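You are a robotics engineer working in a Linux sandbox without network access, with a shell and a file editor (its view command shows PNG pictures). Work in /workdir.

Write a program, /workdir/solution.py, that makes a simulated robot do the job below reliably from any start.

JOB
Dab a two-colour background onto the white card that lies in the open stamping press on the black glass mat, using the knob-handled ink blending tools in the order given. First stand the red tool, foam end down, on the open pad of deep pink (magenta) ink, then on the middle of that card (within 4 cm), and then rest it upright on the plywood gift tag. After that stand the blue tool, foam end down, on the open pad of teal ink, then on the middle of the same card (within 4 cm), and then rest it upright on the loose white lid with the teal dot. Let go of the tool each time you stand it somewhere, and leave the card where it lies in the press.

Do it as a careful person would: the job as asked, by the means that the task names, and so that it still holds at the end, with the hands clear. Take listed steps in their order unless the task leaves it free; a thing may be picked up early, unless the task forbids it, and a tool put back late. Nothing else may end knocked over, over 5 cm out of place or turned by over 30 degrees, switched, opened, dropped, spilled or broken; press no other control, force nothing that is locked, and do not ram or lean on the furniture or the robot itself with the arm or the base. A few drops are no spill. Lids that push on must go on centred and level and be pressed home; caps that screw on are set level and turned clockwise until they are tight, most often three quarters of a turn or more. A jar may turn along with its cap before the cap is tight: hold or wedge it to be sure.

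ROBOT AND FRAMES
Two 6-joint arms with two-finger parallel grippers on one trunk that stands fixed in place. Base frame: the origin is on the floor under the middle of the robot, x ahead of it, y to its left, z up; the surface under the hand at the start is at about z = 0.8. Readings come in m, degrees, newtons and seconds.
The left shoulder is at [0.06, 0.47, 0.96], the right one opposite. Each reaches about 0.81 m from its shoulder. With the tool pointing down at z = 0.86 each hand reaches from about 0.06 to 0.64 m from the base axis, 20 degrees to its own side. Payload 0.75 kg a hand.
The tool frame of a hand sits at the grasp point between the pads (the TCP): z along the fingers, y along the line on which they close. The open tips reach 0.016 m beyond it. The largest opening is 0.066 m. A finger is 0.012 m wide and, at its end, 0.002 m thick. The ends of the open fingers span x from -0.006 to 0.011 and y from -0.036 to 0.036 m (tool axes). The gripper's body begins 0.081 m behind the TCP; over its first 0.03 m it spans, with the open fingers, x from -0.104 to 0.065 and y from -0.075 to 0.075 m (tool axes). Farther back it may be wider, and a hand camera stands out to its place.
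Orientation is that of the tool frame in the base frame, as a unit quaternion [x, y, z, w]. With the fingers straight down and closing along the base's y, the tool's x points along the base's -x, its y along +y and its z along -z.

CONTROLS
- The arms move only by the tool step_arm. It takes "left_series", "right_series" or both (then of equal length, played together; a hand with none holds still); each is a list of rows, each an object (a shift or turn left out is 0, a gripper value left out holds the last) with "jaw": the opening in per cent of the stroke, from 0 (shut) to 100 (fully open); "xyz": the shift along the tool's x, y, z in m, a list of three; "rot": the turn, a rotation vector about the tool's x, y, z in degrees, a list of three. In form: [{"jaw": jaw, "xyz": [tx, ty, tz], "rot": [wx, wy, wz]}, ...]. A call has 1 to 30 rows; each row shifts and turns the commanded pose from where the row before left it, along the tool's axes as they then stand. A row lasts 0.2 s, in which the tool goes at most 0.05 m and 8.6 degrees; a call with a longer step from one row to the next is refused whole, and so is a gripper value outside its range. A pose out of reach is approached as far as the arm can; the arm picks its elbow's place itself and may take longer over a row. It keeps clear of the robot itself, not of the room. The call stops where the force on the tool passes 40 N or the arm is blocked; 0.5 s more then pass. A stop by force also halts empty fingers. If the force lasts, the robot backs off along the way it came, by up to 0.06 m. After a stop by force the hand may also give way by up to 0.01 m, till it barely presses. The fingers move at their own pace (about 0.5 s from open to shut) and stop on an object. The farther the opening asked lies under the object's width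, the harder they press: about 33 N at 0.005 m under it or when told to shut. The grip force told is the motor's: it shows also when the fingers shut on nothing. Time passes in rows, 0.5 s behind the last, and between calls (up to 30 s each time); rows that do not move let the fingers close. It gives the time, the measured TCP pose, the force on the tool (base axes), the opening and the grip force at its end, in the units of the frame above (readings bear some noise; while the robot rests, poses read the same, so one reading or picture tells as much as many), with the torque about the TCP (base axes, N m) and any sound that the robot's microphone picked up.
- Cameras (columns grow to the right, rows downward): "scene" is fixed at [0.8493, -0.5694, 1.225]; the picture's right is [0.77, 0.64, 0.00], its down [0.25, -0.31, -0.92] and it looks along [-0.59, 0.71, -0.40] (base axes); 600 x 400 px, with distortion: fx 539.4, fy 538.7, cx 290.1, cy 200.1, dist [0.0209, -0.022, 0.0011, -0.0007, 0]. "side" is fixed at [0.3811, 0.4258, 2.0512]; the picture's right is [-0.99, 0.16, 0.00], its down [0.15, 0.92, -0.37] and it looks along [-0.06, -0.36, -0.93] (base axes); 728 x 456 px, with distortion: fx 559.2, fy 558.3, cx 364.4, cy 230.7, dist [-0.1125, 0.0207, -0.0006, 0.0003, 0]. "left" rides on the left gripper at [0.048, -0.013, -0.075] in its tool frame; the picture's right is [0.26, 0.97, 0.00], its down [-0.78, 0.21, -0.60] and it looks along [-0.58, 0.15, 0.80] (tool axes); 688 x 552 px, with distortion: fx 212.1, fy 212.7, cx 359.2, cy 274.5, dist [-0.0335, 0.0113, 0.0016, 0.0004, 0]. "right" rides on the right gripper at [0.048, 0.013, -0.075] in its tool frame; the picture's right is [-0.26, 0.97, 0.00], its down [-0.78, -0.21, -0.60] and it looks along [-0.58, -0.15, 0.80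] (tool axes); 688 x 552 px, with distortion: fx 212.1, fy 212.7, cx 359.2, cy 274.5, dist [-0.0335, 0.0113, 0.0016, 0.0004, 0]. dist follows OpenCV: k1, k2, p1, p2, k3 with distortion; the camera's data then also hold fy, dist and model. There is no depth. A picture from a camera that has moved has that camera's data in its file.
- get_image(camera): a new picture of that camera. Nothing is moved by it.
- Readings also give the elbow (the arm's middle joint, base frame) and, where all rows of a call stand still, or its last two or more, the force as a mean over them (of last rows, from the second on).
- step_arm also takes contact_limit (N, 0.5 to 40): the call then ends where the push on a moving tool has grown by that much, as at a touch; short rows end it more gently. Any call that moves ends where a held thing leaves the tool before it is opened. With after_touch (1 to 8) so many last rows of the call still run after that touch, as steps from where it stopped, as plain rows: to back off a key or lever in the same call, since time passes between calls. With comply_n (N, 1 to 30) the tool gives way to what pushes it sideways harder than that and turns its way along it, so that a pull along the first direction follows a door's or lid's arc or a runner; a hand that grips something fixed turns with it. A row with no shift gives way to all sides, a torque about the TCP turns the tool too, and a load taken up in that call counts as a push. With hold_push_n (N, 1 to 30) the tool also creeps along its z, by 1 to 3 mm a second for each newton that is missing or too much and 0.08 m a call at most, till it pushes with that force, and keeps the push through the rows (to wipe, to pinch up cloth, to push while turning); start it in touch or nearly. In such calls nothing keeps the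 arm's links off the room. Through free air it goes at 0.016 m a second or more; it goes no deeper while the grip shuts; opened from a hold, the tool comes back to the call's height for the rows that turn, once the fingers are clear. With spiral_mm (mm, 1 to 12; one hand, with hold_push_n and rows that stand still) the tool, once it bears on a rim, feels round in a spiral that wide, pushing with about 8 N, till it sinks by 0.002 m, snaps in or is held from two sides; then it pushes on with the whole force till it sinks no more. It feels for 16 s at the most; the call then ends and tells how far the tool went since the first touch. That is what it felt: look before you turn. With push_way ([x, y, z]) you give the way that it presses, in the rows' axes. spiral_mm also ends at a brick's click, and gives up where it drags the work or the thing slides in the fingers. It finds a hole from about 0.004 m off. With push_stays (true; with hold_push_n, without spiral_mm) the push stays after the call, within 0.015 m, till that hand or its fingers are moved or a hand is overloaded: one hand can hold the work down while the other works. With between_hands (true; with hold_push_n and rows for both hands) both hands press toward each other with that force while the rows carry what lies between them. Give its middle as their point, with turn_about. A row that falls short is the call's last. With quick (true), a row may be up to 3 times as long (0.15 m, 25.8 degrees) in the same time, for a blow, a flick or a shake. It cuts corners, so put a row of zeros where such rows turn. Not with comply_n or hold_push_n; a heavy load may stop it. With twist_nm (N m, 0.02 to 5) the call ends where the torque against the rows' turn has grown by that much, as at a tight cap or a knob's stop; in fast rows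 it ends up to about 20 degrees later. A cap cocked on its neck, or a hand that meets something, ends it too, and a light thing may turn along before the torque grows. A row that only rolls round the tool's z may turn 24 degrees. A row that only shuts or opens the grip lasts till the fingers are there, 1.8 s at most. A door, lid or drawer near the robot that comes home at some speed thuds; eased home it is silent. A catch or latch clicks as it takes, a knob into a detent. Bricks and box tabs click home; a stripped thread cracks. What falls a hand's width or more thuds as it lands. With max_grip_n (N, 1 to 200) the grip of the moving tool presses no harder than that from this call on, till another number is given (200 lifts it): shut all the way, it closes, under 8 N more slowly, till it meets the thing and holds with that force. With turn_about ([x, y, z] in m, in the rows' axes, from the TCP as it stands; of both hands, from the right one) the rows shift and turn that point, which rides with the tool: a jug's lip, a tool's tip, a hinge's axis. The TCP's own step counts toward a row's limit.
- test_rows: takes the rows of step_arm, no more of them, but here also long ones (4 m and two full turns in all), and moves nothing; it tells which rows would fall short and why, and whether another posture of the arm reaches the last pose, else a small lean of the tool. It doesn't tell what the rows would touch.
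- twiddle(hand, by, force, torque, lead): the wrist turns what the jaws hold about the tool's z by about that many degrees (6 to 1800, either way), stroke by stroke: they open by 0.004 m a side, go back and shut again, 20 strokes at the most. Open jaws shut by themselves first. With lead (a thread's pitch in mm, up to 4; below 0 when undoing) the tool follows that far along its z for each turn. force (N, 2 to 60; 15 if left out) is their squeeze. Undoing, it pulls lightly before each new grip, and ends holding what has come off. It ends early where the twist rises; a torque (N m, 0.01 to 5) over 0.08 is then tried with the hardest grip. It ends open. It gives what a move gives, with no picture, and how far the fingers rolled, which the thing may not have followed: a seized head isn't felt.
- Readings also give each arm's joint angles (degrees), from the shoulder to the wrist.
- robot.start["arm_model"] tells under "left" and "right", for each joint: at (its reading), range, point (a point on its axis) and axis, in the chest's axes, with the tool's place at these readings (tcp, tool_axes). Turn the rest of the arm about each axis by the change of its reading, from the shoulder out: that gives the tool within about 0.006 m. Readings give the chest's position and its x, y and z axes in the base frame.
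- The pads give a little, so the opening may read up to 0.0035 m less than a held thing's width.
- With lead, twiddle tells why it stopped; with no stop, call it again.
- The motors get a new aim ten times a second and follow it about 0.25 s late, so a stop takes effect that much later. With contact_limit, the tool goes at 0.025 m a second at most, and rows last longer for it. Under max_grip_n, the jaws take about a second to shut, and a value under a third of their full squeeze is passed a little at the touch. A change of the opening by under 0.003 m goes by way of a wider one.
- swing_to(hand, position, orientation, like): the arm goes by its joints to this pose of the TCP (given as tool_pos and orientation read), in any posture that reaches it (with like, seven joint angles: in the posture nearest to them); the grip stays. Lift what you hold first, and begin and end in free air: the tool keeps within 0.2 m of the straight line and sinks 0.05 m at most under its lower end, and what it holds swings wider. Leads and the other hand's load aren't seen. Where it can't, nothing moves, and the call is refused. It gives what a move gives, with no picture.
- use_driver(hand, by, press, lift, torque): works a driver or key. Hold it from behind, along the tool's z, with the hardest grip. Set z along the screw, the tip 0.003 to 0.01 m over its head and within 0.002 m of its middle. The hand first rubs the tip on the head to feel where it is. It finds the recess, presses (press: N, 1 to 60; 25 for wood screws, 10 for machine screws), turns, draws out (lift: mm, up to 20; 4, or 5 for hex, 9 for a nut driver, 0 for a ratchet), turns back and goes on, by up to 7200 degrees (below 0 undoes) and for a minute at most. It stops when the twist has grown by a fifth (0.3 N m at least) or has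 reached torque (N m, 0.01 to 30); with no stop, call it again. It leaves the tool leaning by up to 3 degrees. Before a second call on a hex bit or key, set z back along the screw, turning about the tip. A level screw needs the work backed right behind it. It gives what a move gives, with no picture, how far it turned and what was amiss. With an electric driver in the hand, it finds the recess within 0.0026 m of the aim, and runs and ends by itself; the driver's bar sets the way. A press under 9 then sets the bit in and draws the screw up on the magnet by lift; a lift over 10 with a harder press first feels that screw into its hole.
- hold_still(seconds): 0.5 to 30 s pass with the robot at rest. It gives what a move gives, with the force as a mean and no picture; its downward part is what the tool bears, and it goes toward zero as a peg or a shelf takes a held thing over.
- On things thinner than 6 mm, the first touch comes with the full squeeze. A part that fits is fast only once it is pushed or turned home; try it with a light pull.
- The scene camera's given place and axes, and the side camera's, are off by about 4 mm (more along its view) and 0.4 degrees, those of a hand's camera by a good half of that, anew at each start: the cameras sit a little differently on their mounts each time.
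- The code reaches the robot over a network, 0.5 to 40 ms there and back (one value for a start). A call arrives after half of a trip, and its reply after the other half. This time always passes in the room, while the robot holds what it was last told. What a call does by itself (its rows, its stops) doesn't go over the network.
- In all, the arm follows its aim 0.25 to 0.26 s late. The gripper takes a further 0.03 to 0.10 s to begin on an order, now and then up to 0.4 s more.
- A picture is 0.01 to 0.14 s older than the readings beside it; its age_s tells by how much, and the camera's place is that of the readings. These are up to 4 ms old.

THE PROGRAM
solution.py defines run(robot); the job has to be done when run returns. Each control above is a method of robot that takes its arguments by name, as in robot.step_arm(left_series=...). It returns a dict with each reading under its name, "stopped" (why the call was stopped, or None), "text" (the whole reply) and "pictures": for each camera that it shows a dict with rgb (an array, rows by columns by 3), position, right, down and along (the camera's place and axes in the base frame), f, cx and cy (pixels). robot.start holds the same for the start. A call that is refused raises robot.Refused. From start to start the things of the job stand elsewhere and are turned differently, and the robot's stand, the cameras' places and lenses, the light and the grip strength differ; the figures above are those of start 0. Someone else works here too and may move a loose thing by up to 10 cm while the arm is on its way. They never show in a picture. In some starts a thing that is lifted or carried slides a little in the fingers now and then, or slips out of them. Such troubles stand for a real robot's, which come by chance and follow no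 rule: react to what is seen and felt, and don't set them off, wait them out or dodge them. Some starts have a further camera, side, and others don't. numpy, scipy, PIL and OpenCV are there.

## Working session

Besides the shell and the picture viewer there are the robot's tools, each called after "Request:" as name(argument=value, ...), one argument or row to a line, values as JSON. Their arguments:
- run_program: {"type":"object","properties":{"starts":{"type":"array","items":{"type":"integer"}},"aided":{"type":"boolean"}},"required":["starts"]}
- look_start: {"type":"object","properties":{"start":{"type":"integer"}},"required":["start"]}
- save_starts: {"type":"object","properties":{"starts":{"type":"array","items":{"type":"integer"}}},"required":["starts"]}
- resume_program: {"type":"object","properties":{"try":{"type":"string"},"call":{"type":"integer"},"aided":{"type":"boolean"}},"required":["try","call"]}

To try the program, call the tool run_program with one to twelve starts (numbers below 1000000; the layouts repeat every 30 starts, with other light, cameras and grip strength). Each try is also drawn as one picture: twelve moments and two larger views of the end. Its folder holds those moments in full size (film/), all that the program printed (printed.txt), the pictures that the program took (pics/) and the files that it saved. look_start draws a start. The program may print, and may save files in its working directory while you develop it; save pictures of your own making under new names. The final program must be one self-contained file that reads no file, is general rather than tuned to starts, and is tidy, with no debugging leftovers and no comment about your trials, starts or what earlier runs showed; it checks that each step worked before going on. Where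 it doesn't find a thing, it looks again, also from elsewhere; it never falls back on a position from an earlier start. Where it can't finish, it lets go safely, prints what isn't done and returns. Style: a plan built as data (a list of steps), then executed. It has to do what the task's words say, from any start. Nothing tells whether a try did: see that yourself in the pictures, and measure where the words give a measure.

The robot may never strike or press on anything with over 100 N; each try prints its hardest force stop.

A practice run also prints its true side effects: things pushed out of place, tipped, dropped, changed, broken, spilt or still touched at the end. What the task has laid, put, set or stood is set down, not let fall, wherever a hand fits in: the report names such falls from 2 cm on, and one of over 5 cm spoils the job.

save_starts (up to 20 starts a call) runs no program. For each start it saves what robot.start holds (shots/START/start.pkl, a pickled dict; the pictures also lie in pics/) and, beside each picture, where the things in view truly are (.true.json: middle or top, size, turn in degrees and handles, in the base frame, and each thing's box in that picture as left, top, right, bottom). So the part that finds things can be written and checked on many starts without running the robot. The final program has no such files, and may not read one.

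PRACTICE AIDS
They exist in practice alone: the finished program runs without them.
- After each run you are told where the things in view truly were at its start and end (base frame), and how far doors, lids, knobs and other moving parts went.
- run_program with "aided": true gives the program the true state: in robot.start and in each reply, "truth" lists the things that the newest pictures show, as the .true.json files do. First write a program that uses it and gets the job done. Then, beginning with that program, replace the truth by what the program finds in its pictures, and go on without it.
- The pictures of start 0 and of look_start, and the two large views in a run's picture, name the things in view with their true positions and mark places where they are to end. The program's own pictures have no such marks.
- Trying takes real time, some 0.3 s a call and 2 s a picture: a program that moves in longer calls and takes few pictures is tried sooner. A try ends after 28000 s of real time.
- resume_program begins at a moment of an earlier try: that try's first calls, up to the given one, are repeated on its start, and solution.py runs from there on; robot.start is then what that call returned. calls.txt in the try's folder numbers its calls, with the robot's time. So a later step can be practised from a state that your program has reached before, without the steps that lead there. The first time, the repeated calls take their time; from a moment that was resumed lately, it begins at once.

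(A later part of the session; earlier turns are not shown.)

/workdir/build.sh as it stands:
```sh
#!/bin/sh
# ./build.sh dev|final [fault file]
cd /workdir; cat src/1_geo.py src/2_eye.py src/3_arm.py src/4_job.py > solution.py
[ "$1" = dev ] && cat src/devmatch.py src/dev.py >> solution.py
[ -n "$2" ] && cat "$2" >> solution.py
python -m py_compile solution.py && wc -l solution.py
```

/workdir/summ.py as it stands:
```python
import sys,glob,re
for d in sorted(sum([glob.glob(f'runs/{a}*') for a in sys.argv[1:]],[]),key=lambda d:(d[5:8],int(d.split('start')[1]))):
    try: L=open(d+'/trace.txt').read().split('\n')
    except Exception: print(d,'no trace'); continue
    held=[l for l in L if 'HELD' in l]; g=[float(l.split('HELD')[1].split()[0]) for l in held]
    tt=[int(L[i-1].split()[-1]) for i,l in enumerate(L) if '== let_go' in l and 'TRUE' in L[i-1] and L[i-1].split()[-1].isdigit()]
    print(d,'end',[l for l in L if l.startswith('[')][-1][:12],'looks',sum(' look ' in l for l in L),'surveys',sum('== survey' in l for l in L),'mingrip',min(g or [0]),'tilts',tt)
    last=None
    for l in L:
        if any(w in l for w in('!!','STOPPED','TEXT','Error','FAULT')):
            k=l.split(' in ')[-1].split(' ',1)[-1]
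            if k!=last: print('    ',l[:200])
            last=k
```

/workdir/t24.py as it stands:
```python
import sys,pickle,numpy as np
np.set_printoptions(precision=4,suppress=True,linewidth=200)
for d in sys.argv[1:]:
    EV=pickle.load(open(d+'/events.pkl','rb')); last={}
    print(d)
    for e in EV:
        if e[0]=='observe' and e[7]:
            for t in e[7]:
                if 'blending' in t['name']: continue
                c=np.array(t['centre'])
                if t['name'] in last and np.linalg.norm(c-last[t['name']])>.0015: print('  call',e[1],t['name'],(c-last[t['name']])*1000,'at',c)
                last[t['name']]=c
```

```bash
cd /workdir && python3 summ.py 035; python3 t24.py runs/035_start*; python3 inks.py 035; for s in 18 10 12 20; do echo $s; grep -A2 -B1 "bear_down" runs/035_start$s/trace.txt | grep -E "bear_down|HELD|jaws" | sed -E 's/look.*HELD/HELD/' | cut -c1-130; done; sed -n 1,60p runs/035_start12/trace.txt | cut -c1-250
```

```text
runs/035_start10 end [147 199.2]  looks 53 surveys 3 mingrip 0.88 tilts [1, 0]
runs/035_start12 end [177 249.1]  looks 65 surveys 3 mingrip 0.9 tilts [0, 0, 0]
     [ 76 108.4] STOPPED stopped in row 3 (left hand): the force on the tool passed its limit at 40 N (the readings are from after the stop); the commanded pose is now the measured one
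runs/035_start18 end [149 211.3]  looks 54 surveys 3 mingrip 0.89 tilts [1, 1]
runs/035_start20 end [152 218.1]  looks 56 surveys 3 mingrip 0.85 tilts [0, 1]
runs/035_start10
  call 115 scrap paper sheet [0. 2. 0.] at [0.698 0.213 0.809]
runs/035_start12
  call 14 pink ink pad [ -5. -71.   0.] at [ 0.42  -0.005  0.809]
runs/035_start18
  call 90 teal ink pad [-2.  1.  0.] at [0.354 0.112 0.809]
  call 95 teal ink pad [-3.  2.  0.] at [0.351 0.114 0.809]
runs/035_start20
035_start10       [1.2  1.03]  pink pad -0.2/2.0/5.9 card -1.5/1.5/5.4  | teal pad -0.5/2.8/6.7 card -3.2/4.4
035_start12       [0.55 0.57]  pink pad -2.7/3.7 card -2.6/3.6  | teal pad -1.6/2.2/6.3 card -0.3/2.9/6.7
035_start18       [1.06 1.3 ]  pink pad 3.4/3.4 card -1.3/2.2/6.7  | teal pad -0.5/2.9/6.9 card -0.5/2.0/5.9
035_start20       [1.27 0.91]  pink pad 3.6/3.8 card -0.7/2.5/6.1  | teal pad -0.5/2.9/6.8 card 1.0/3.1
18
[ 34  48.9] jaws (50, 42, 35, 0) 0.0198 33.0 jump [-0.6 -1.3 -0.8] F [-10.9, 12.7, 1.7]
[ 35  51.2] bear_down (5,) 0.0198 32.8 jump [ 0.3  0.3 -0.3] F [-3.2, 2.4, 8.2]
[ 37  52.9] HELD 0.95 knob [ 1.3  1.4 -4.2] axis 55 tilt [0.5 0.3] footz 0.8431 TRUE z 0.8435 tilt 1  CARD [-30.4  21.9]
[ 57  79.9] jaws (50, 42, 35, 0) 0.02 33.6 jump [ 1.2 -1.1  0.6] F [-3.8, 2.2, 4.5]
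[ 58  82.2] bear_down (5,) 0.02 32.8 jump [-0.7 -1.3 -2.2] F [-12.0, 3.7, 7.6]
[ 60  84.2] HELD 0.89 knob [ 2.7  1.9 -2.4] axis 67 tilt [-0.7  1.2] footz 0.8342 TRUE z 0.8355 tilt 1  CARD [-29.1  21. ]
[102 143.8] jaws (50, 42, 35, 0) 0.02 33.2 jump [-0.9 -1.4  0.2] F [-6.6, 6.8, 6.4]
[103 146.2] bear_down (5,) 0.02 33.2 jump [ 0.4  0.  -0.2] F [0.9, -0.8, 9.4]
[105 147.9] HELD 0.95 knob [ 3.3  1.6 -2.7] axis 60 tilt [-0.3 -0.5] footz 0.8404 TRUE z 0.8405 tilt 1  CARD [-29.1  21. ]
[125 174.6] jaws (50, 42, 35, 0) 0.02 33.1 jump [ 0.3 -0.4 -0.3] F [-11.6, 3.3, 4.3]
[126 176.9] bear_down (5,) 0.02 33.2 jump [-0.1 -0.3 -0.5] F [-7.5, 3.0, 10.7]
[128 178.9] HELD 0.95 knob [ 3.   1.3 -2.5] axis 52 tilt [0.8 2.1] footz 0.8333 TRUE z 0.8345 tilt 3  CARD [-28.1  21. ]
10
[ 35  48.6] jaws (50, 42, 35, 0) 0.0198 32.6 jump [ 0.3 -1.2 -0.1] F [-10.2, 11.3, 0.8]
[ 36  50.9] bear_down (5,) 0.0198 33.2 jump [ 0.1  0.  -0.3] F [-3.4, 3.1, 8.3]
[ 38  52.6] HELD 0.93 knob [ 3.1 -0.8 -3.4] axis 45 tilt [-0.2 -0. ] footz 0.8432 TRUE z 0.8435 tilt 0  CARD [27.2 12.4]
[ 60  80.5] jaws (50, 42, 35, 0) 0.0198 33.4 jump [ 0.6 -0.7  0.3] F [-14.8, 7.3, 2.4]
[ 61  82.8] bear_down (5,) 0.0198 33.2 jump [ 1.2  2.4 -0.5] F [-19.5, 8.7, 7.2]
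[ 63  84.8] HELD 0.95 knob [ 3.  -0.6 -1.3] axis 30 tilt [-0.1 -2. ] footz 0.8303 TRUE z 0.8325 tilt 2  CARD [-31.1  19.1]
[105 140.4] jaws (50, 42, 35, 0) 0.0195 32.9 jump [ 1.1 -1.2  0.7] F [-4.4, 9.3, 2.0]
[106 142.8] bear_down (5,) 0.0195 33.0 jump [ 0.3  0.1 -0.3] F [0.2, -1.2, 10.1]
[108 144.5] HELD 0.97 knob [ 4.3 -0.8 -4. ] axis 30 tilt [ 0.  -0.2] footz 0.8392 TRUE z 0.8405 tilt 0  CARD [-31.1  19.6]
[127 169.6] jaws (50, 42, 35, 0) 0.0202 32.7 jump [ 0.5 -0.7  0.6] F [0.1, 0.6, 3.4]
[128 171.9] bear_down (5,) 0.0202 32.8 jump [ 0.8  1.8 -0.8] F [-8.4, 4.9, 7.3]
[130 173.7] HELD 0.95 knob [ 4.6 -0.9 -0.7] axis 30 tilt [-0.5 -0.6] footz 0.8302 TRUE z 0.8325 tilt 0  CARD [-31.   19.5]
12
[ 40  55.5] jaws (50, 42, 35, 0) 0.0199 32.9 jump [ 0.7 -1.1  0.6] F [-8.5, 8.8, 1.7]
[ 41  57.9] bear_down (5,) 0.0199 33.7 jump [ 0.5 -0.8  0. ] F [-3.3, 4.1, 9.3]
[ 43  59.6] HELD 0.96 knob [ 4.2 -0.7 -1.3] axis 37 tilt [-0.6  1. ] footz 0.8404 TRUE z 0.8415 tilt 0  CARD [-31.7  20.9]
[ 62  86.1] jaws (50, 42, 35, 0) 0.0193 33.1 jump [ 0.6 -1.3  0.2] F [-8.7, 3.3, 5.5]
[ 63  88.5] bear_down (5,) 0.0193 32.6 jump [ 0.  -0.3 -0.5] F [-9.8, 3.5, 10.5]
[ 65  90.4] HELD 1.00 knob [ 3.7 -1.2 -3.4] axis 70 tilt [0.1 1. ] footz 0.8388 TRUE z 0.8395 tilt 1  CARD [-31.   20.3]
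[131 183.3] jaws (50, 42, 35, 0) 0.0196 33.1 jump [ 0.4 -1.1  0.4] F [-5.6, 8.2, 2.3]
[132 185.7] bear_down (5,) 0.0193 33.1 jump [ 1.3  1.6 -0.8] F [-3.2, 3.9, 6.5]
[134 187.4] HELD 0.97 knob [ 2.9 -0.9 -3.4] axis 40 tilt [-0.1 -0.6] footz 0.8390 TRUE z 0.8405 tilt 1  CARD [-31.   20.2]
[153 212.9] jaws (50, 42, 35, 0) 0.0196 32.7 jump [0.7 0.3 0.4] F [-6.6, 3.1, 3.3]
[154 215.3] bear_down (5,) 0.0196 32.7 jump [ 1.6  0.9 -1.1] F [-4.6, 1.5, 8.5]
[156 217.2] HELD 0.95 knob [ 2.8 -1.1 -2. ] axis 34 tilt [-1.3 -0. ] footz 0.8308 TRUE z 0.8325 tilt 0  CARD [-31.  20.]
20
[ 36  51.1] jaws (50, 42, 35, 0) 0.0198 33.3 jump [ 0.  -1.2  0.9] F [-6.6, 6.2, 4.7]
[ 37  53.5] bear_down (5,) 0.0196 32.9 jump [-0.5 -0.7 -0.6] F [-8.0, 6.6, 7.5]
[ 39  55.2] HELD 0.87 knob [ 3.1 -0.1 -4.1] axis 55 tilt [0.3 0. ] footz 0.8429 TRUE z 0.8435 tilt 0  CARD [-31.8  20.4]
[ 59  82.0] jaws (50, 42, 35, 0) 0.0198 33.1 jump [0.8 1.5 0.2] F [-14.8, 5.6, 2.6]
[ 60  84.3] bear_down (5,) 0.0198 32.8 jump [ 0.7 -0.4 -0.9] F [-0.7, -1.2, 9.3]
[ 62  86.3] HELD 1.00 knob [ 3.8 -0.1 -2.3] axis 56 tilt [1.  1.6] footz 0.8315 TRUE z 0.8325 tilt 2  CARD [-29.6  20. ]
[106 148.8] jaws (50, 42, 35, 0) 0.02 33.2 jump [ 0.2 -0.3  0. ] F [-5.7, 8.5, 3.2]
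[107 151.1] bear_down (5,) 0.02 32.8 jump [ 0.7  0.1 -0.3] F [-0.9, -1.2, 12.1]
[109 152.9] HELD 0.97 knob [ 3.6  0.5 -1.6] axis 60 tilt [-0.8 -0.4] footz 0.8438 TRUE z 0.8445 tilt 1  CARD [-31.7  20.1]
[128 180.3] jaws (50, 42, 35, 0) 0.0198 33.3 jump [ 0.  -0.8 -0.5] F [-12.0, 3.9, 2.6]
[129 182.6] bear_down (5,) 0.0198 32.6 jump [-0.9 -2.1 -0.9] F [2.1, -2.3, 10.8]
[131 184.6] HELD 0.95 knob [ 1.6  0.  -2.7] axis 53 tilt [0.5 0.5] footz 0.8359 TRUE z 0.8375 tilt 1  CARD [-29.3  20. ]
[  2   3.5] == survey pink pad teal pad lid card red tool blue tool tag
[  3   4.9] go [0.357, 0.173, 1.04] [5. 0.] err [ 1.1 -1.2 -1.5] [ 0.1 -0.2] e 72 F [11.0, -13.0, 5.5] w 0.0661
[  4   4.9] look [ 1.3 -1.  -0.1] [-0.4  0.4  1.7] pink*1.00/0.8 teal*0.99/1.0 red *1.00/1.0 blue*1.00/0.9  FOUND pink pad,teal pad,red tool,blue tool 
[  5  10.4] go [0.414, 0.116, 1.04] [30.  0.] err [-1.2  0.1 -3.1] [-0.7 -0.1] e 77 F [1.6, 0.0, 6.4] w 0.0661
[  6  10.4] look [ 0.7 -1.8  1.7] [-4.3 -0.  -3.6] pink*1.00/1.0 red *1.00/1.0 card*0.94/0.9 tag*0.97/1.0  FOUND card,tag CARD [-29.5  21.7]
[  7  15.2] go [0.263, 0.013, 1.02] [12.  0.] err [ 1.2 -1.2 -0.3] [0.2 0.4] e 60 F [-7.2, 17.6, -5.6] w 0.0661
[  8  15.2] look [ 0.8 -2.   0.9] [-2.9 -0.4  1.4] pink*1.00/1.0 teal*1.00/0.9 card*0.75/0.6 red *0.96/1.0 tag*0.97/1.0 lid*1.00/1.0  FOUND lid CARD [-30.4  22. ]
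[  8  15.2] == stand red tool pink pad
[  8  15.2] == pick_up red tool pink pad
[  9  19.3] go [0.419, 0.178, 0.925] [28.9 -4. ] err [-0.1 -0.4  0.9] [ 0.1 -0.1] e 99 F [0.5, -1.1, 6.9] w 0.0661
[ 10  19.3] look [ 0.7 -0.8 -1. ] [-2.5 -1.3  1.1] pink*0.93/0.9 lid*1.00/0.4 card*0.93/0.6 red *1.00/1.0 tag*0.95/0.5   CARD [-30.5  22.1]
[ 11  21.8] go [0.442, 0.163, 0.879] [29.9 -2.3] err [-0.  -1.   1.3] [ 0.2 -0.3] e 97 F [-10.7, 8.3, 2.2] w 0.0661
[ 12  21.8] look [ 0.3 -0.9 -0.9] [-4.1 -1.9  0.5] pink*0.88/0.8 lid*1.00/0.2 card*0.88/0.6 red *1.00/1.0   CARD [-30.5  21.5]
[ 13  23.8] go [0.453, 0.157, 0.857] [29.5 -1.9] err [ 0.5  0.3 -0. ] [0.2 0.2] e 95 F [-11.3, 6.8, 3.4] w 0.0661
[ 14  23.8] look [ 0.  -1.1 -0.5] [-4.3 -2.5  0.5] pink:0.00/0.6 card*0.80/0.4 red *1.00/1.0   CARD [-30.5  20.9]
[ 15  25.6] jaws (50, 42, 35, 0) 0.0196 32.5 jump [ 1.6 -0.2  0. ] F [-10.0, 7.1, 2.3]
[ 16  27.3] go [0.455, 0.157, 0.882] [29.8 -1.8] err [ 0.  -0.1 -1.9] [-0.6 -0.1] e 93 F [0.0, 0.7, -9.2] w 0.0196
[ 17  27.3] look [ 0.5 -0.8 -0.7] [-3.6 -2.7  0.2] pink:0.00/1.0 card*0.93/0.2 tag*0.95/0.8 HELD 0.97 knob [ 5.2 -1.4 -2.8] axis 29 tilt [-1.1 -0.1] footz 0.8214 TRUE z 0.8225 tilt 1  CARD [-30.5  20.9]
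[ 17  27.3] == hover pink pad
[ 18  30.5] go [0.365, 0.033, 0.911] [28.7 -3.3] err [-0.6  1.2 -2.7] [ 0.1 -0.3] e 83 F [-8.0, 13.5, -1.3] w 0.0196
[ 19  30.5] look [ 0.2 -1.5 -0. ] [-4.7 -0.6 -0. ] pink*1.00/0.5 teal*1.00/0.1 lid*0.98/1.0 card*0.94/0.5 HELD 0.97 knob [ 5.6 -1.4 -2.7] axis 28 tilt [-0.9  0.9] footz 0.8488 TRUE z 0.8495 tilt 1 FOUND pink pad CARD [-30.8  21.1]
[ 20  33.2] go [0.358, -0.035, 0.911] [27.7 -4.2] err [-0.8  0.   1. ] [0. 0.] e 65 F [-8.9, 17.9, -1.2] w 0.0196
[ 21  33.2] look [-0.4 -2.   0.2] [-5.   0.4 -0.2] pink*0.91/0.9 lid*1.00/0.6 card*0.94/0.4 HELD 0.94 knob [ 4.3 -1.  -2.4] axis 30 tilt [ 0.2 -0.6] footz 0.8532 TRUE z 0.8535 tilt 2  CARD [-30.8  21.2]
[ 22  35.5] go [0.426, -0.01, 0.891] [28.1 -3.8] err [-0.   0.1 -2.3] [-0.5 -0.1] e 61 F [0.4, -1.3, 6.0] w 0.0196
[ 23  35.5] look [ 0.3 -2.   0.5] [-4.6 -1.6  0.8] pink*0.97/0.8 lid*1.00/0.4 card*0.90/0.4 tag*1.00/0.4 HELD 0.90 knob [ 5.  -0.8 -2.1] axis 29 tilt [-0.  -0.3] footz 0.8301 TRUE z 0.8305 tilt 2  CARD [-30.9  20.9]
[ 24  37.3] go [0.427, -0.008, 0.882] [27.8 -4.5] err [-0.1  1.1 -2.7] [-0.1  0.3] e 63 F [1.7, -4.4, 3.5] w 0.0196
[ 25  38.8] go [0.427, -0.008, 0.873] [27.8 -4.5] err [0.6 0.3 3.7] [0.3 0.2] e 63 F [0.8, -2.4, 6.6] w 0.0196
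[ 26  38.8] look [ 0.3 -1.9  0.5] [-4.8 -1.6  0. ] pink*0.97/0.9 lid*1.00/0.4 card*0.93/0.3 tag*1.00/0.2 HELD 0.93 knob [ 5.1 -0.8 -2.5] axis 29 tilt [-0.1  0.5] footz 0.8171 TRUE z 0.8185 tilt 2  CARD [-31.1  20.8]
[ 26  38.8] == let_go
[ 28  41.0] jaws (0, 0, 0) 0.0204 3.5 jump [-0.1 -0.1  0.3] F [-0.2, 1.0, -2.4]
[ 29  42.8] jaws (42, 60, 100) 0.0655 0.0 jump [0.5 0.  0.6] F [-1.3, 1.6, -2.1]
[ 29  42.8] release () 0.0655 0.0 jump [0.6 0.7 0.9] F [-1.3, 1.6, -2.1]
[ 30  45.1] go [0.408, 0.019, 0.947] [28.  -4.3] err [-1.2  0.9  1.7] [-0.1 -0.2] e 68 F [11.9, -16.4, -2.0] w 0.0655
[ 30  45.1] lag [-0.   0.4 -0.1  0.1  0.   0.   0.3 -0.1 -0.1  0.1]
[ 31  45.1] look [ 0.5 -1.9  0.5] [-3.7 -0.9  0.2] pink*0.92/0.9 lid*1.00/0.5 card*0.94/0.7 red *0.87/1.0 tag*1.00/0.4   CARD [-31.4  20.8]
[ 31  45.1] == stand red tool card
[ 31  45.1] == pick_up red tool card
[ 32  47.4] go [0.393, 0.031, 0.94] [36.7 -3. ] err [-0.5 -0.7  1.2] [0.  0.2] e 83 F [11.4, -14.9, -2.8] w 0.0655
[ 33  47.4] look [ 0.6 -1.5  0.4] [-4.9 -1.1  0.1] pink*0.99/0.9 lid*1.00/0.6 card*0.93/0.7 red *0.92/1.0 tag*0.98/0.6   CARD [-31.5  20.9]
[ 34  49.9] go [0.415, 0.006, 0.896] [37.1 -2.8] err [ 3.  -2.5  8.2] [ 1.2 -0. ] e 77 F [-1.9, 2.8, 4.1] w 0.0655
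[ 35  49.9] look [ 0.3 -1.5  0.3] [-5.7 -1.6 -0.2] pink*0.96/0.9 lid*1.00/0.4 card*0.96/0.5 red *0.98/1.0 tag*1.00/0.5   CARD [-31.5  20.9]
[ 36  51.6] go [0.416, 0.007, 0.897] [36.8 -2.5] err [ 0.2  1.5 -2.3] [-0.6  0.1] e 77 F [-0.9, 1.6, 3.2] w 0.0655
[ 37  51.6] look [ 0.1 -1.6  0.3] [-5.3 -1.9  0.3] pink*0.95/0.9 lid*1.00/0.5 card*0.94/0.6 red *0.95/1.0 tag*1.00/0.1   CARD [-31.6  20.9]
[ 38  53.4] go [0.425, -0.004, 0.876] [36.6 -2.4] err [-0.4  0.2  0.4] [-0.3 -0.2] e 73 F [-10.1, 12.3, 2.7] w 0.0655
[ 39  53.4] look [ 0.3 -1.5  0.1] [-5.6 -1.7  0.8] pink*1.00/0.9 lid*1.00/0.4 card*0.95/0.5 red *0.91/1.0   CARD [-31.6  20.9]
[ 40  55.5] jaws (50, 42, 35, 0) 0.0199 32.9 jump [ 0.7 -1.1  0.6] F [-8.5, 8.8, 1.7]
[ 41  57.9] bear_down (5,) 0.0199 33.7 jump [ 0.5 -0.8  0. ] F [-3.3, 4.1, 9.3]
[ 42  59.6] go [0.426, -0.006, 0.902] [37.  -2.9] err [ 0.3 -0.6 -1.3] [ 0.1 -0. ] e 72 F [1.9, -2.4, -8.8] w 0.0199
[ 43  59.6] look [ 0.3 -1.6  0.3] [-5.6 -2.3 -0.1] pink*1.00/0.6 lid*1.00/0.3 card*0.93/0.5 tag*0.96/1.0 HELD 0.96 knob [ 4.2 -0.7 -1.3] axis 37 tilt [-0.6  1. ] footz 0.8404 TRUE z 0.8415 tilt 0  CARD [-31.7  20.9]
[ 43  59.6] == hover card
[ 44  63.7] go [0.63, 0.21, 0.913] [35.4 -2.1] err [-1.  -0.5 -0.2] [0.1 0.1] e 61 F [-19.0, 7.7, -0.3] w 0.0199
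[ 45  63.7] look [ 1.9 -0.9  1.5] [ 3.1 -3.   2.2] card*0.91/0.6 HELD 0.92 knob [ 4.2 -0.9 -1. ] axis 37 tilt [ 0.8 -1.7] footz 0.8540 TRUE z 0.8545 tilt 2  CARD [-31.   20.9]
[ 46  66.1] go [0.673, 0.189, 0.883] [36.8 -4.2] err [ 0.6 -0.2  0.6] [ 0.  -0.2] e 44 F [3.0, -2.4, 4.9] w 0.0199
[ 47  66.1] look [ 2.  -0.8  1.6] [ 2.6 -2.1  2.8] card*0.96/0.3 HELD 0.97 knob [ 4.7 -0.9 -1. ] axis 37 tilt [0. 0.] footz 0.8252 TRUE z 0.8255 tilt 1  CARD [-31.   20.9]
[ 48  68.1] go [0.674, 0.188, 0.873] [36.9 -4.4] err [-0.1  0.5 -2.6] [-0. -0.] e 45 F [-8.0, 4.1, 4.4] w 0.0199
[ 49  69.7] go [0.674, 0.188, 0.864] [36.9 -4.4] err [-0.  -0.8  3.6] [ 0.2 -0.1] e 45 F [-1.3, 0.9, 5.3] w 0.0199
[ 50  69.7] look [ 1.9 -0.7  1.5] [ 2.3 -2.1  2.3] card*1.00/0.3 HELD 0.97 knob [ 4.6 -1.  -1.3] axis 37 tilt [-0.3  0.2] footz 0.8095 TRUE z 0.8105 tilt 1  CARD [-31.   20.8]
[ 50  69.7] == let_go
[ 52  71.8] jaws (0, 0, 0) 0.0207 3.7 jump [ 0.5 -0.5  0.5] F [-1.4, 0.8, -2.2]
[ 53  73.5] jaws (42, 60, 100) 0.0661 0.2 jump [0.1 0.2 0.3] F [-1.0, 0.3, -2.4]
```

```bash
cd /workdir && sed -n '/^\[ 65 /,/^\[102 /p' runs/035_start12/trace.txt | cut -c1-230; python3 dabs.py 035
```

```text
[ 65  90.4] look [-0.  -0.3 -0.1] [ 1.  -4.6  1.8] card*1.00/0.4 HELD 1.00 knob [ 3.7 -1.2 -3.4] axis 70 tilt [0.1 1. ] footz 0.8388 TRUE z 0.8395 tilt 1  CARD [-31.   20.3]
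[ 65  90.4] == hover tag
[ 66  96.3] go [0.349, -0.19, 0.912] [70.2  1.4] err [-1.1  0.2 -0.9] [-0.2 -0.2] e 57 F [-8.9, 19.9, 3.1] w 0.0193
[ 67  96.3] look [-0.1 -0.4  0.1] [-5.7 -3.7 -1.7] tag*0.97/1.0 HELD 0.95 knob [ 2.9 -0.8 -2.5] axis 71 tilt [ 0.7 -0.7] footz 0.8479 TRUE z 0.8495 tilt 0  
[ 68  99.3] go [0.448, -0.208, 0.88] [70.9  1.5] err [1.2 0.2 1.3] [ 0.2 -0. ] e 24 F [-20.3, 24.6, 6.4] w 0.0193
[ 69  99.3] look [-0.4 -0.9  0. ] [-4.4 -2.1 -0.7] tag*1.00/0.3 HELD 0.95 knob [ 3.4 -1.  -3.4] axis 70 tilt [-0.9  1.2] footz 0.8192 TRUE z 0.8195 tilt 1  
[ 70 101.3] go [0.447, -0.21, 0.87] [69.6  1.1] err [-0.6  1.4  0.7] [ 0.2 -0. ] e 23 F [-17.6, 29.5, 5.4] w 0.0193
[ 71 103.0] go [0.447, -0.21, 0.861] [69.6  1.1] err [-0.5  0.9  4.8] [ 0.3 -0.1] e 22 F [-4.2, 6.3, 5.1] w 0.0193
[ 72 103.0] look [-0.1 -0.9  0.2] [-4.1 -2.8 -1. ] tag*0.99/0.5 HELD 0.97 knob [ 3.6 -1.2 -3.2] axis 70 tilt [-0.3  0.4] footz 0.8034 TRUE z 0.8045 tilt 0  
[ 72 103.0] == let_go
[ 74 105.2] jaws (0, 0, 0) 0.0202 3.5 jump [-0.3 -0.1  0.1] F [4.1, -8.6, -2.6]
[ 75 107.3] jaws (42, 60, 100) 0.0661 0.1 jump [-0.1  0.  -0.3] F [7.0, -10.2, -1.4]
[ 75 107.3] release () 0.0661 0.1 jump [-0.1  0.1 -0.3] F [7.0, -10.2, -1.4]
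[ 76 108.4] STOPPED stopped in row 3 (left hand): the force on the tool passed its limit at 40 N (the readings are from after the stop); the commanded pose is now the measured one
[ 76 108.4] !! Setback in let_go stopped in row 3 (left hand): the force on the tool passed its limit at 40 N (the readings are from after the stop); the commanded pose is now the measured one
[ 76 108.4] !! Setback in stand stopped in row 3 (left hand): the force on the tool passed its limit at 40 N (the readings are from after the stop); the commanded pose is now the measured one
[ 76 108.4] == recover
[ 77 109.4] jaws (100, 100) 0.0661 0.0 jump [ 0.1  0.  -0.3] F [-15.3, 23.0, 4.4]
[ 79 113.6] go [0.446, -0.208, 0.97] [70.5  1. ] err [-1.9  6.   0.4] [-0.   0.2] e 26 F [-0.8, 0.5, -7.0] w 0.0661
[ 80 113.6] look [-0.1 -0.9  0.2] [-3.3 -2.2 -0.8]    
[ 80 113.6] == stand red tool tag
[ 80 113.6] == pick_up red tool tag
[ 81 116.5] go [0.407, -0.144, 0.892] [69.5 -0.8] err [ 0.2 -0.2  2.2] [0.5 0.1] e 62 F [2.0, -3.3, 5.1] w 0.0661
[ 82 116.5] look [ 0.  -0.5 -0.1] [-6.3 -3.4 -0.5] red *0.96/1.0 tag*0.96/0.8   
[ 83 118.9] go [0.436, -0.188, 0.872] [69.7 -0.5] err [-0.2  0.1  0.9] [0.4 0.2] e 40 F [-14.8, 22.2, 4.4] w 0.0661
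[ 84 118.9] look [ 0.1 -0.6  0.1] [-4.6 -2.8 -0.4] red *0.90/1.0 tag*0.98/0.7   
[ 85 120.9] go [0.446, -0.209, 0.863] [69.8 -0.6] err [-0.5  3.   1.1] [0.1 0. ] e 26 F [-13.0, 30.5, 5.0] w 0.0661
[ 86 120.9] look [ 0.1 -0.7  0.3] [-4.1 -2.5 -0.8] red *0.96/1.0 tag*0.95/0.6   
[ 87 122.9] jaws (50, 42, 35, 0) 0.0202 33.0 jump [-0.7 -1.7  0.3] F [-9.0, 13.1, 4.3]
[ 88 124.7] go [0.445, -0.207, 0.89] [69.9 -0.8] err [-0.6  2.2 -7.4] [-1.1 -0.1] e 26 F [19.4, -31.9, -9.0] w 0.0202
[ 89 124.7] look [-0.1 -1.   0.2] [-4.3 -2.7 -1.4] tag*1.00/0.4 HELD 0.98 knob [ 3.  -0.7 -0.2] axis 70 tilt [-0.2 -0.9] footz 0.8190 TRUE z 0.8205 tilt 1  
[ 89 124.7] == hover tag
[ 90 127.5] go [0.356, -0.189, 0.915] [69.6 -1.5] err [ 0.5 -2.4  0.8] [ 0.3 -0.1] e 55 F [10.9, -24.9, -7.2] w 0.0202
[ 91 127.5] look [-0.1 -0.7  0. ] [-4.6 -3.4 -1.1] tag*0.97/0.9 HELD 0.95 knob [ 3.1 -0.8  0.8] axis 71 tilt [ 0.5 -0.2] footz 0.8526 TRUE z 0.8535 tilt 0  
[ 92 130.4] go [0.446, -0.205, 0.88] [70.2 -1.1] err [ 0.7 -2.   3.5] [0.7 0. ] e 26 F [-11.1, 15.1, 5.6] w 0.0202
[ 93 130.4] look [-0.2 -1.  -0.1] [-4.1 -2.  -1. ] tag*1.00/0.4 HELD 0.95 knob [ 3.1 -1.   0.2] axis 70 tilt [-0.7  0.9] footz 0.8208 TRUE z 0.8225 tilt 1  
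[ 94 132.5] go [0.446, -0.207, 0.871] [69.7 -1.4] err [ 0.3  1.6 -1.6] [-0.2  0. ] e 25 F [-15.0, 24.2, 5.5] w 0.0202
[ 95 134.0] go [0.446, -0.207, 0.862] [69.7 -1.4] err [0.5 2.4 2.2] [ 0.4 -0.1] e 26 F [-1.2, 3.5, 7.6] w 0.0202
[ 96 135.6] go [0.446, -0.207, 0.858] [69.7 -1.4] err [0.2 0.2 6.3] [0.5 0.1] e 25 F [-16.7, 25.5, 7.4] w 0.0202
[ 97 135.6] look [-0.  -1.   0.1] [-3.9 -2.4 -0.7] tag*0.99/0.5 HELD 0.95 knob [ 3.1 -0.9 -0.3] axis 70 tilt [-0.3  0.4] footz 0.8020 TRUE z 0.8025 tilt 0  
[ 97 135.6] == let_go
[ 99 137.7] jaws (0, 0, 0) 0.021 4.0 jump [0.1 0.  0.1] F [3.1, -3.8, -2.5]
[100 139.8] jaws (42, 60, 100) 0.0661 0.1 jump [-0.1  0.1 -0.4] F [7.9, -12.9, -1.3]
[100 139.8] release () 0.0661 0.1 jump [ 0.3  0.2 -0.2] F [7.9, -12.9, -1.3]
[101 142.6] go [0.414, -0.149, 0.896] [70.2 -0.9] err [0.  0.8 0.3] [ 0.  -0.1] e 60 F [11.4, -21.2, -7.2] w 0.0661
[101 142.6] lag [-0.  -0.2 -0.2 -0.   0.1  0.   0.1 -0.1  0.2 -0.2]
[102 142.6] look [ 0.  -0.6 -0.4] [-5.7 -3.2 -0.6] red *0.96/1.0 tag*0.98/0.8   
10 ink centroid off 7 mm area 1299
12 ink centroid off 7 mm area 1212
18 ink centroid off 7 mm area 1412
20 ink centroid off 8 mm area 1272
```

View /workdir/v/a.png

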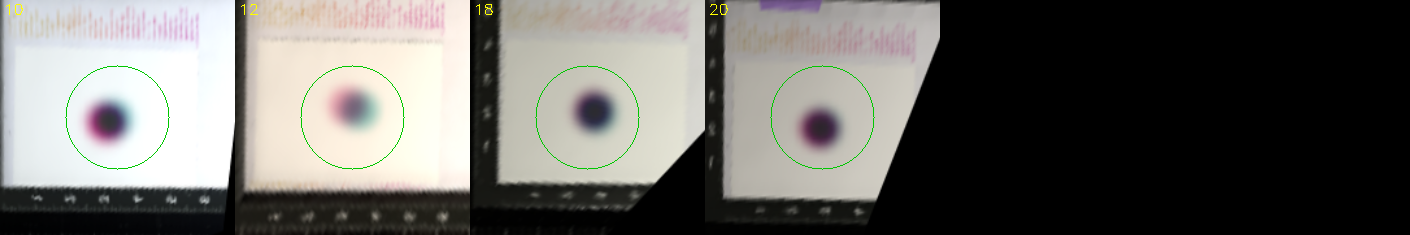

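```bash
cd /workdir; ./build.sh final && cp solution.py v/final_b.py && rm -rf v/src_final_b && cp -r src v/src_final_b && python3 -m pyflakes solution.py 2>&1 | head; grep -n "open(\|truth\|print(" solution.py; awk 'length>130' solution.py | wc -l; python3 -c "
import random; random.seed(); print([random.randrange(1000,1000000) for _ in range(12)])"
```

```text
1002 solution.py
python3.13: No module named pyflakes
999:            print(f"Stopped: {trouble}. Not done:")
1001:                print("-", action.replace("_", " "), " on ".join("the " + thing for thing in things))
1
[882062, 564195, 362760, 764545, 795169, 497316, 160010, 751138, 878552, 361193, 180251, 728299]
```

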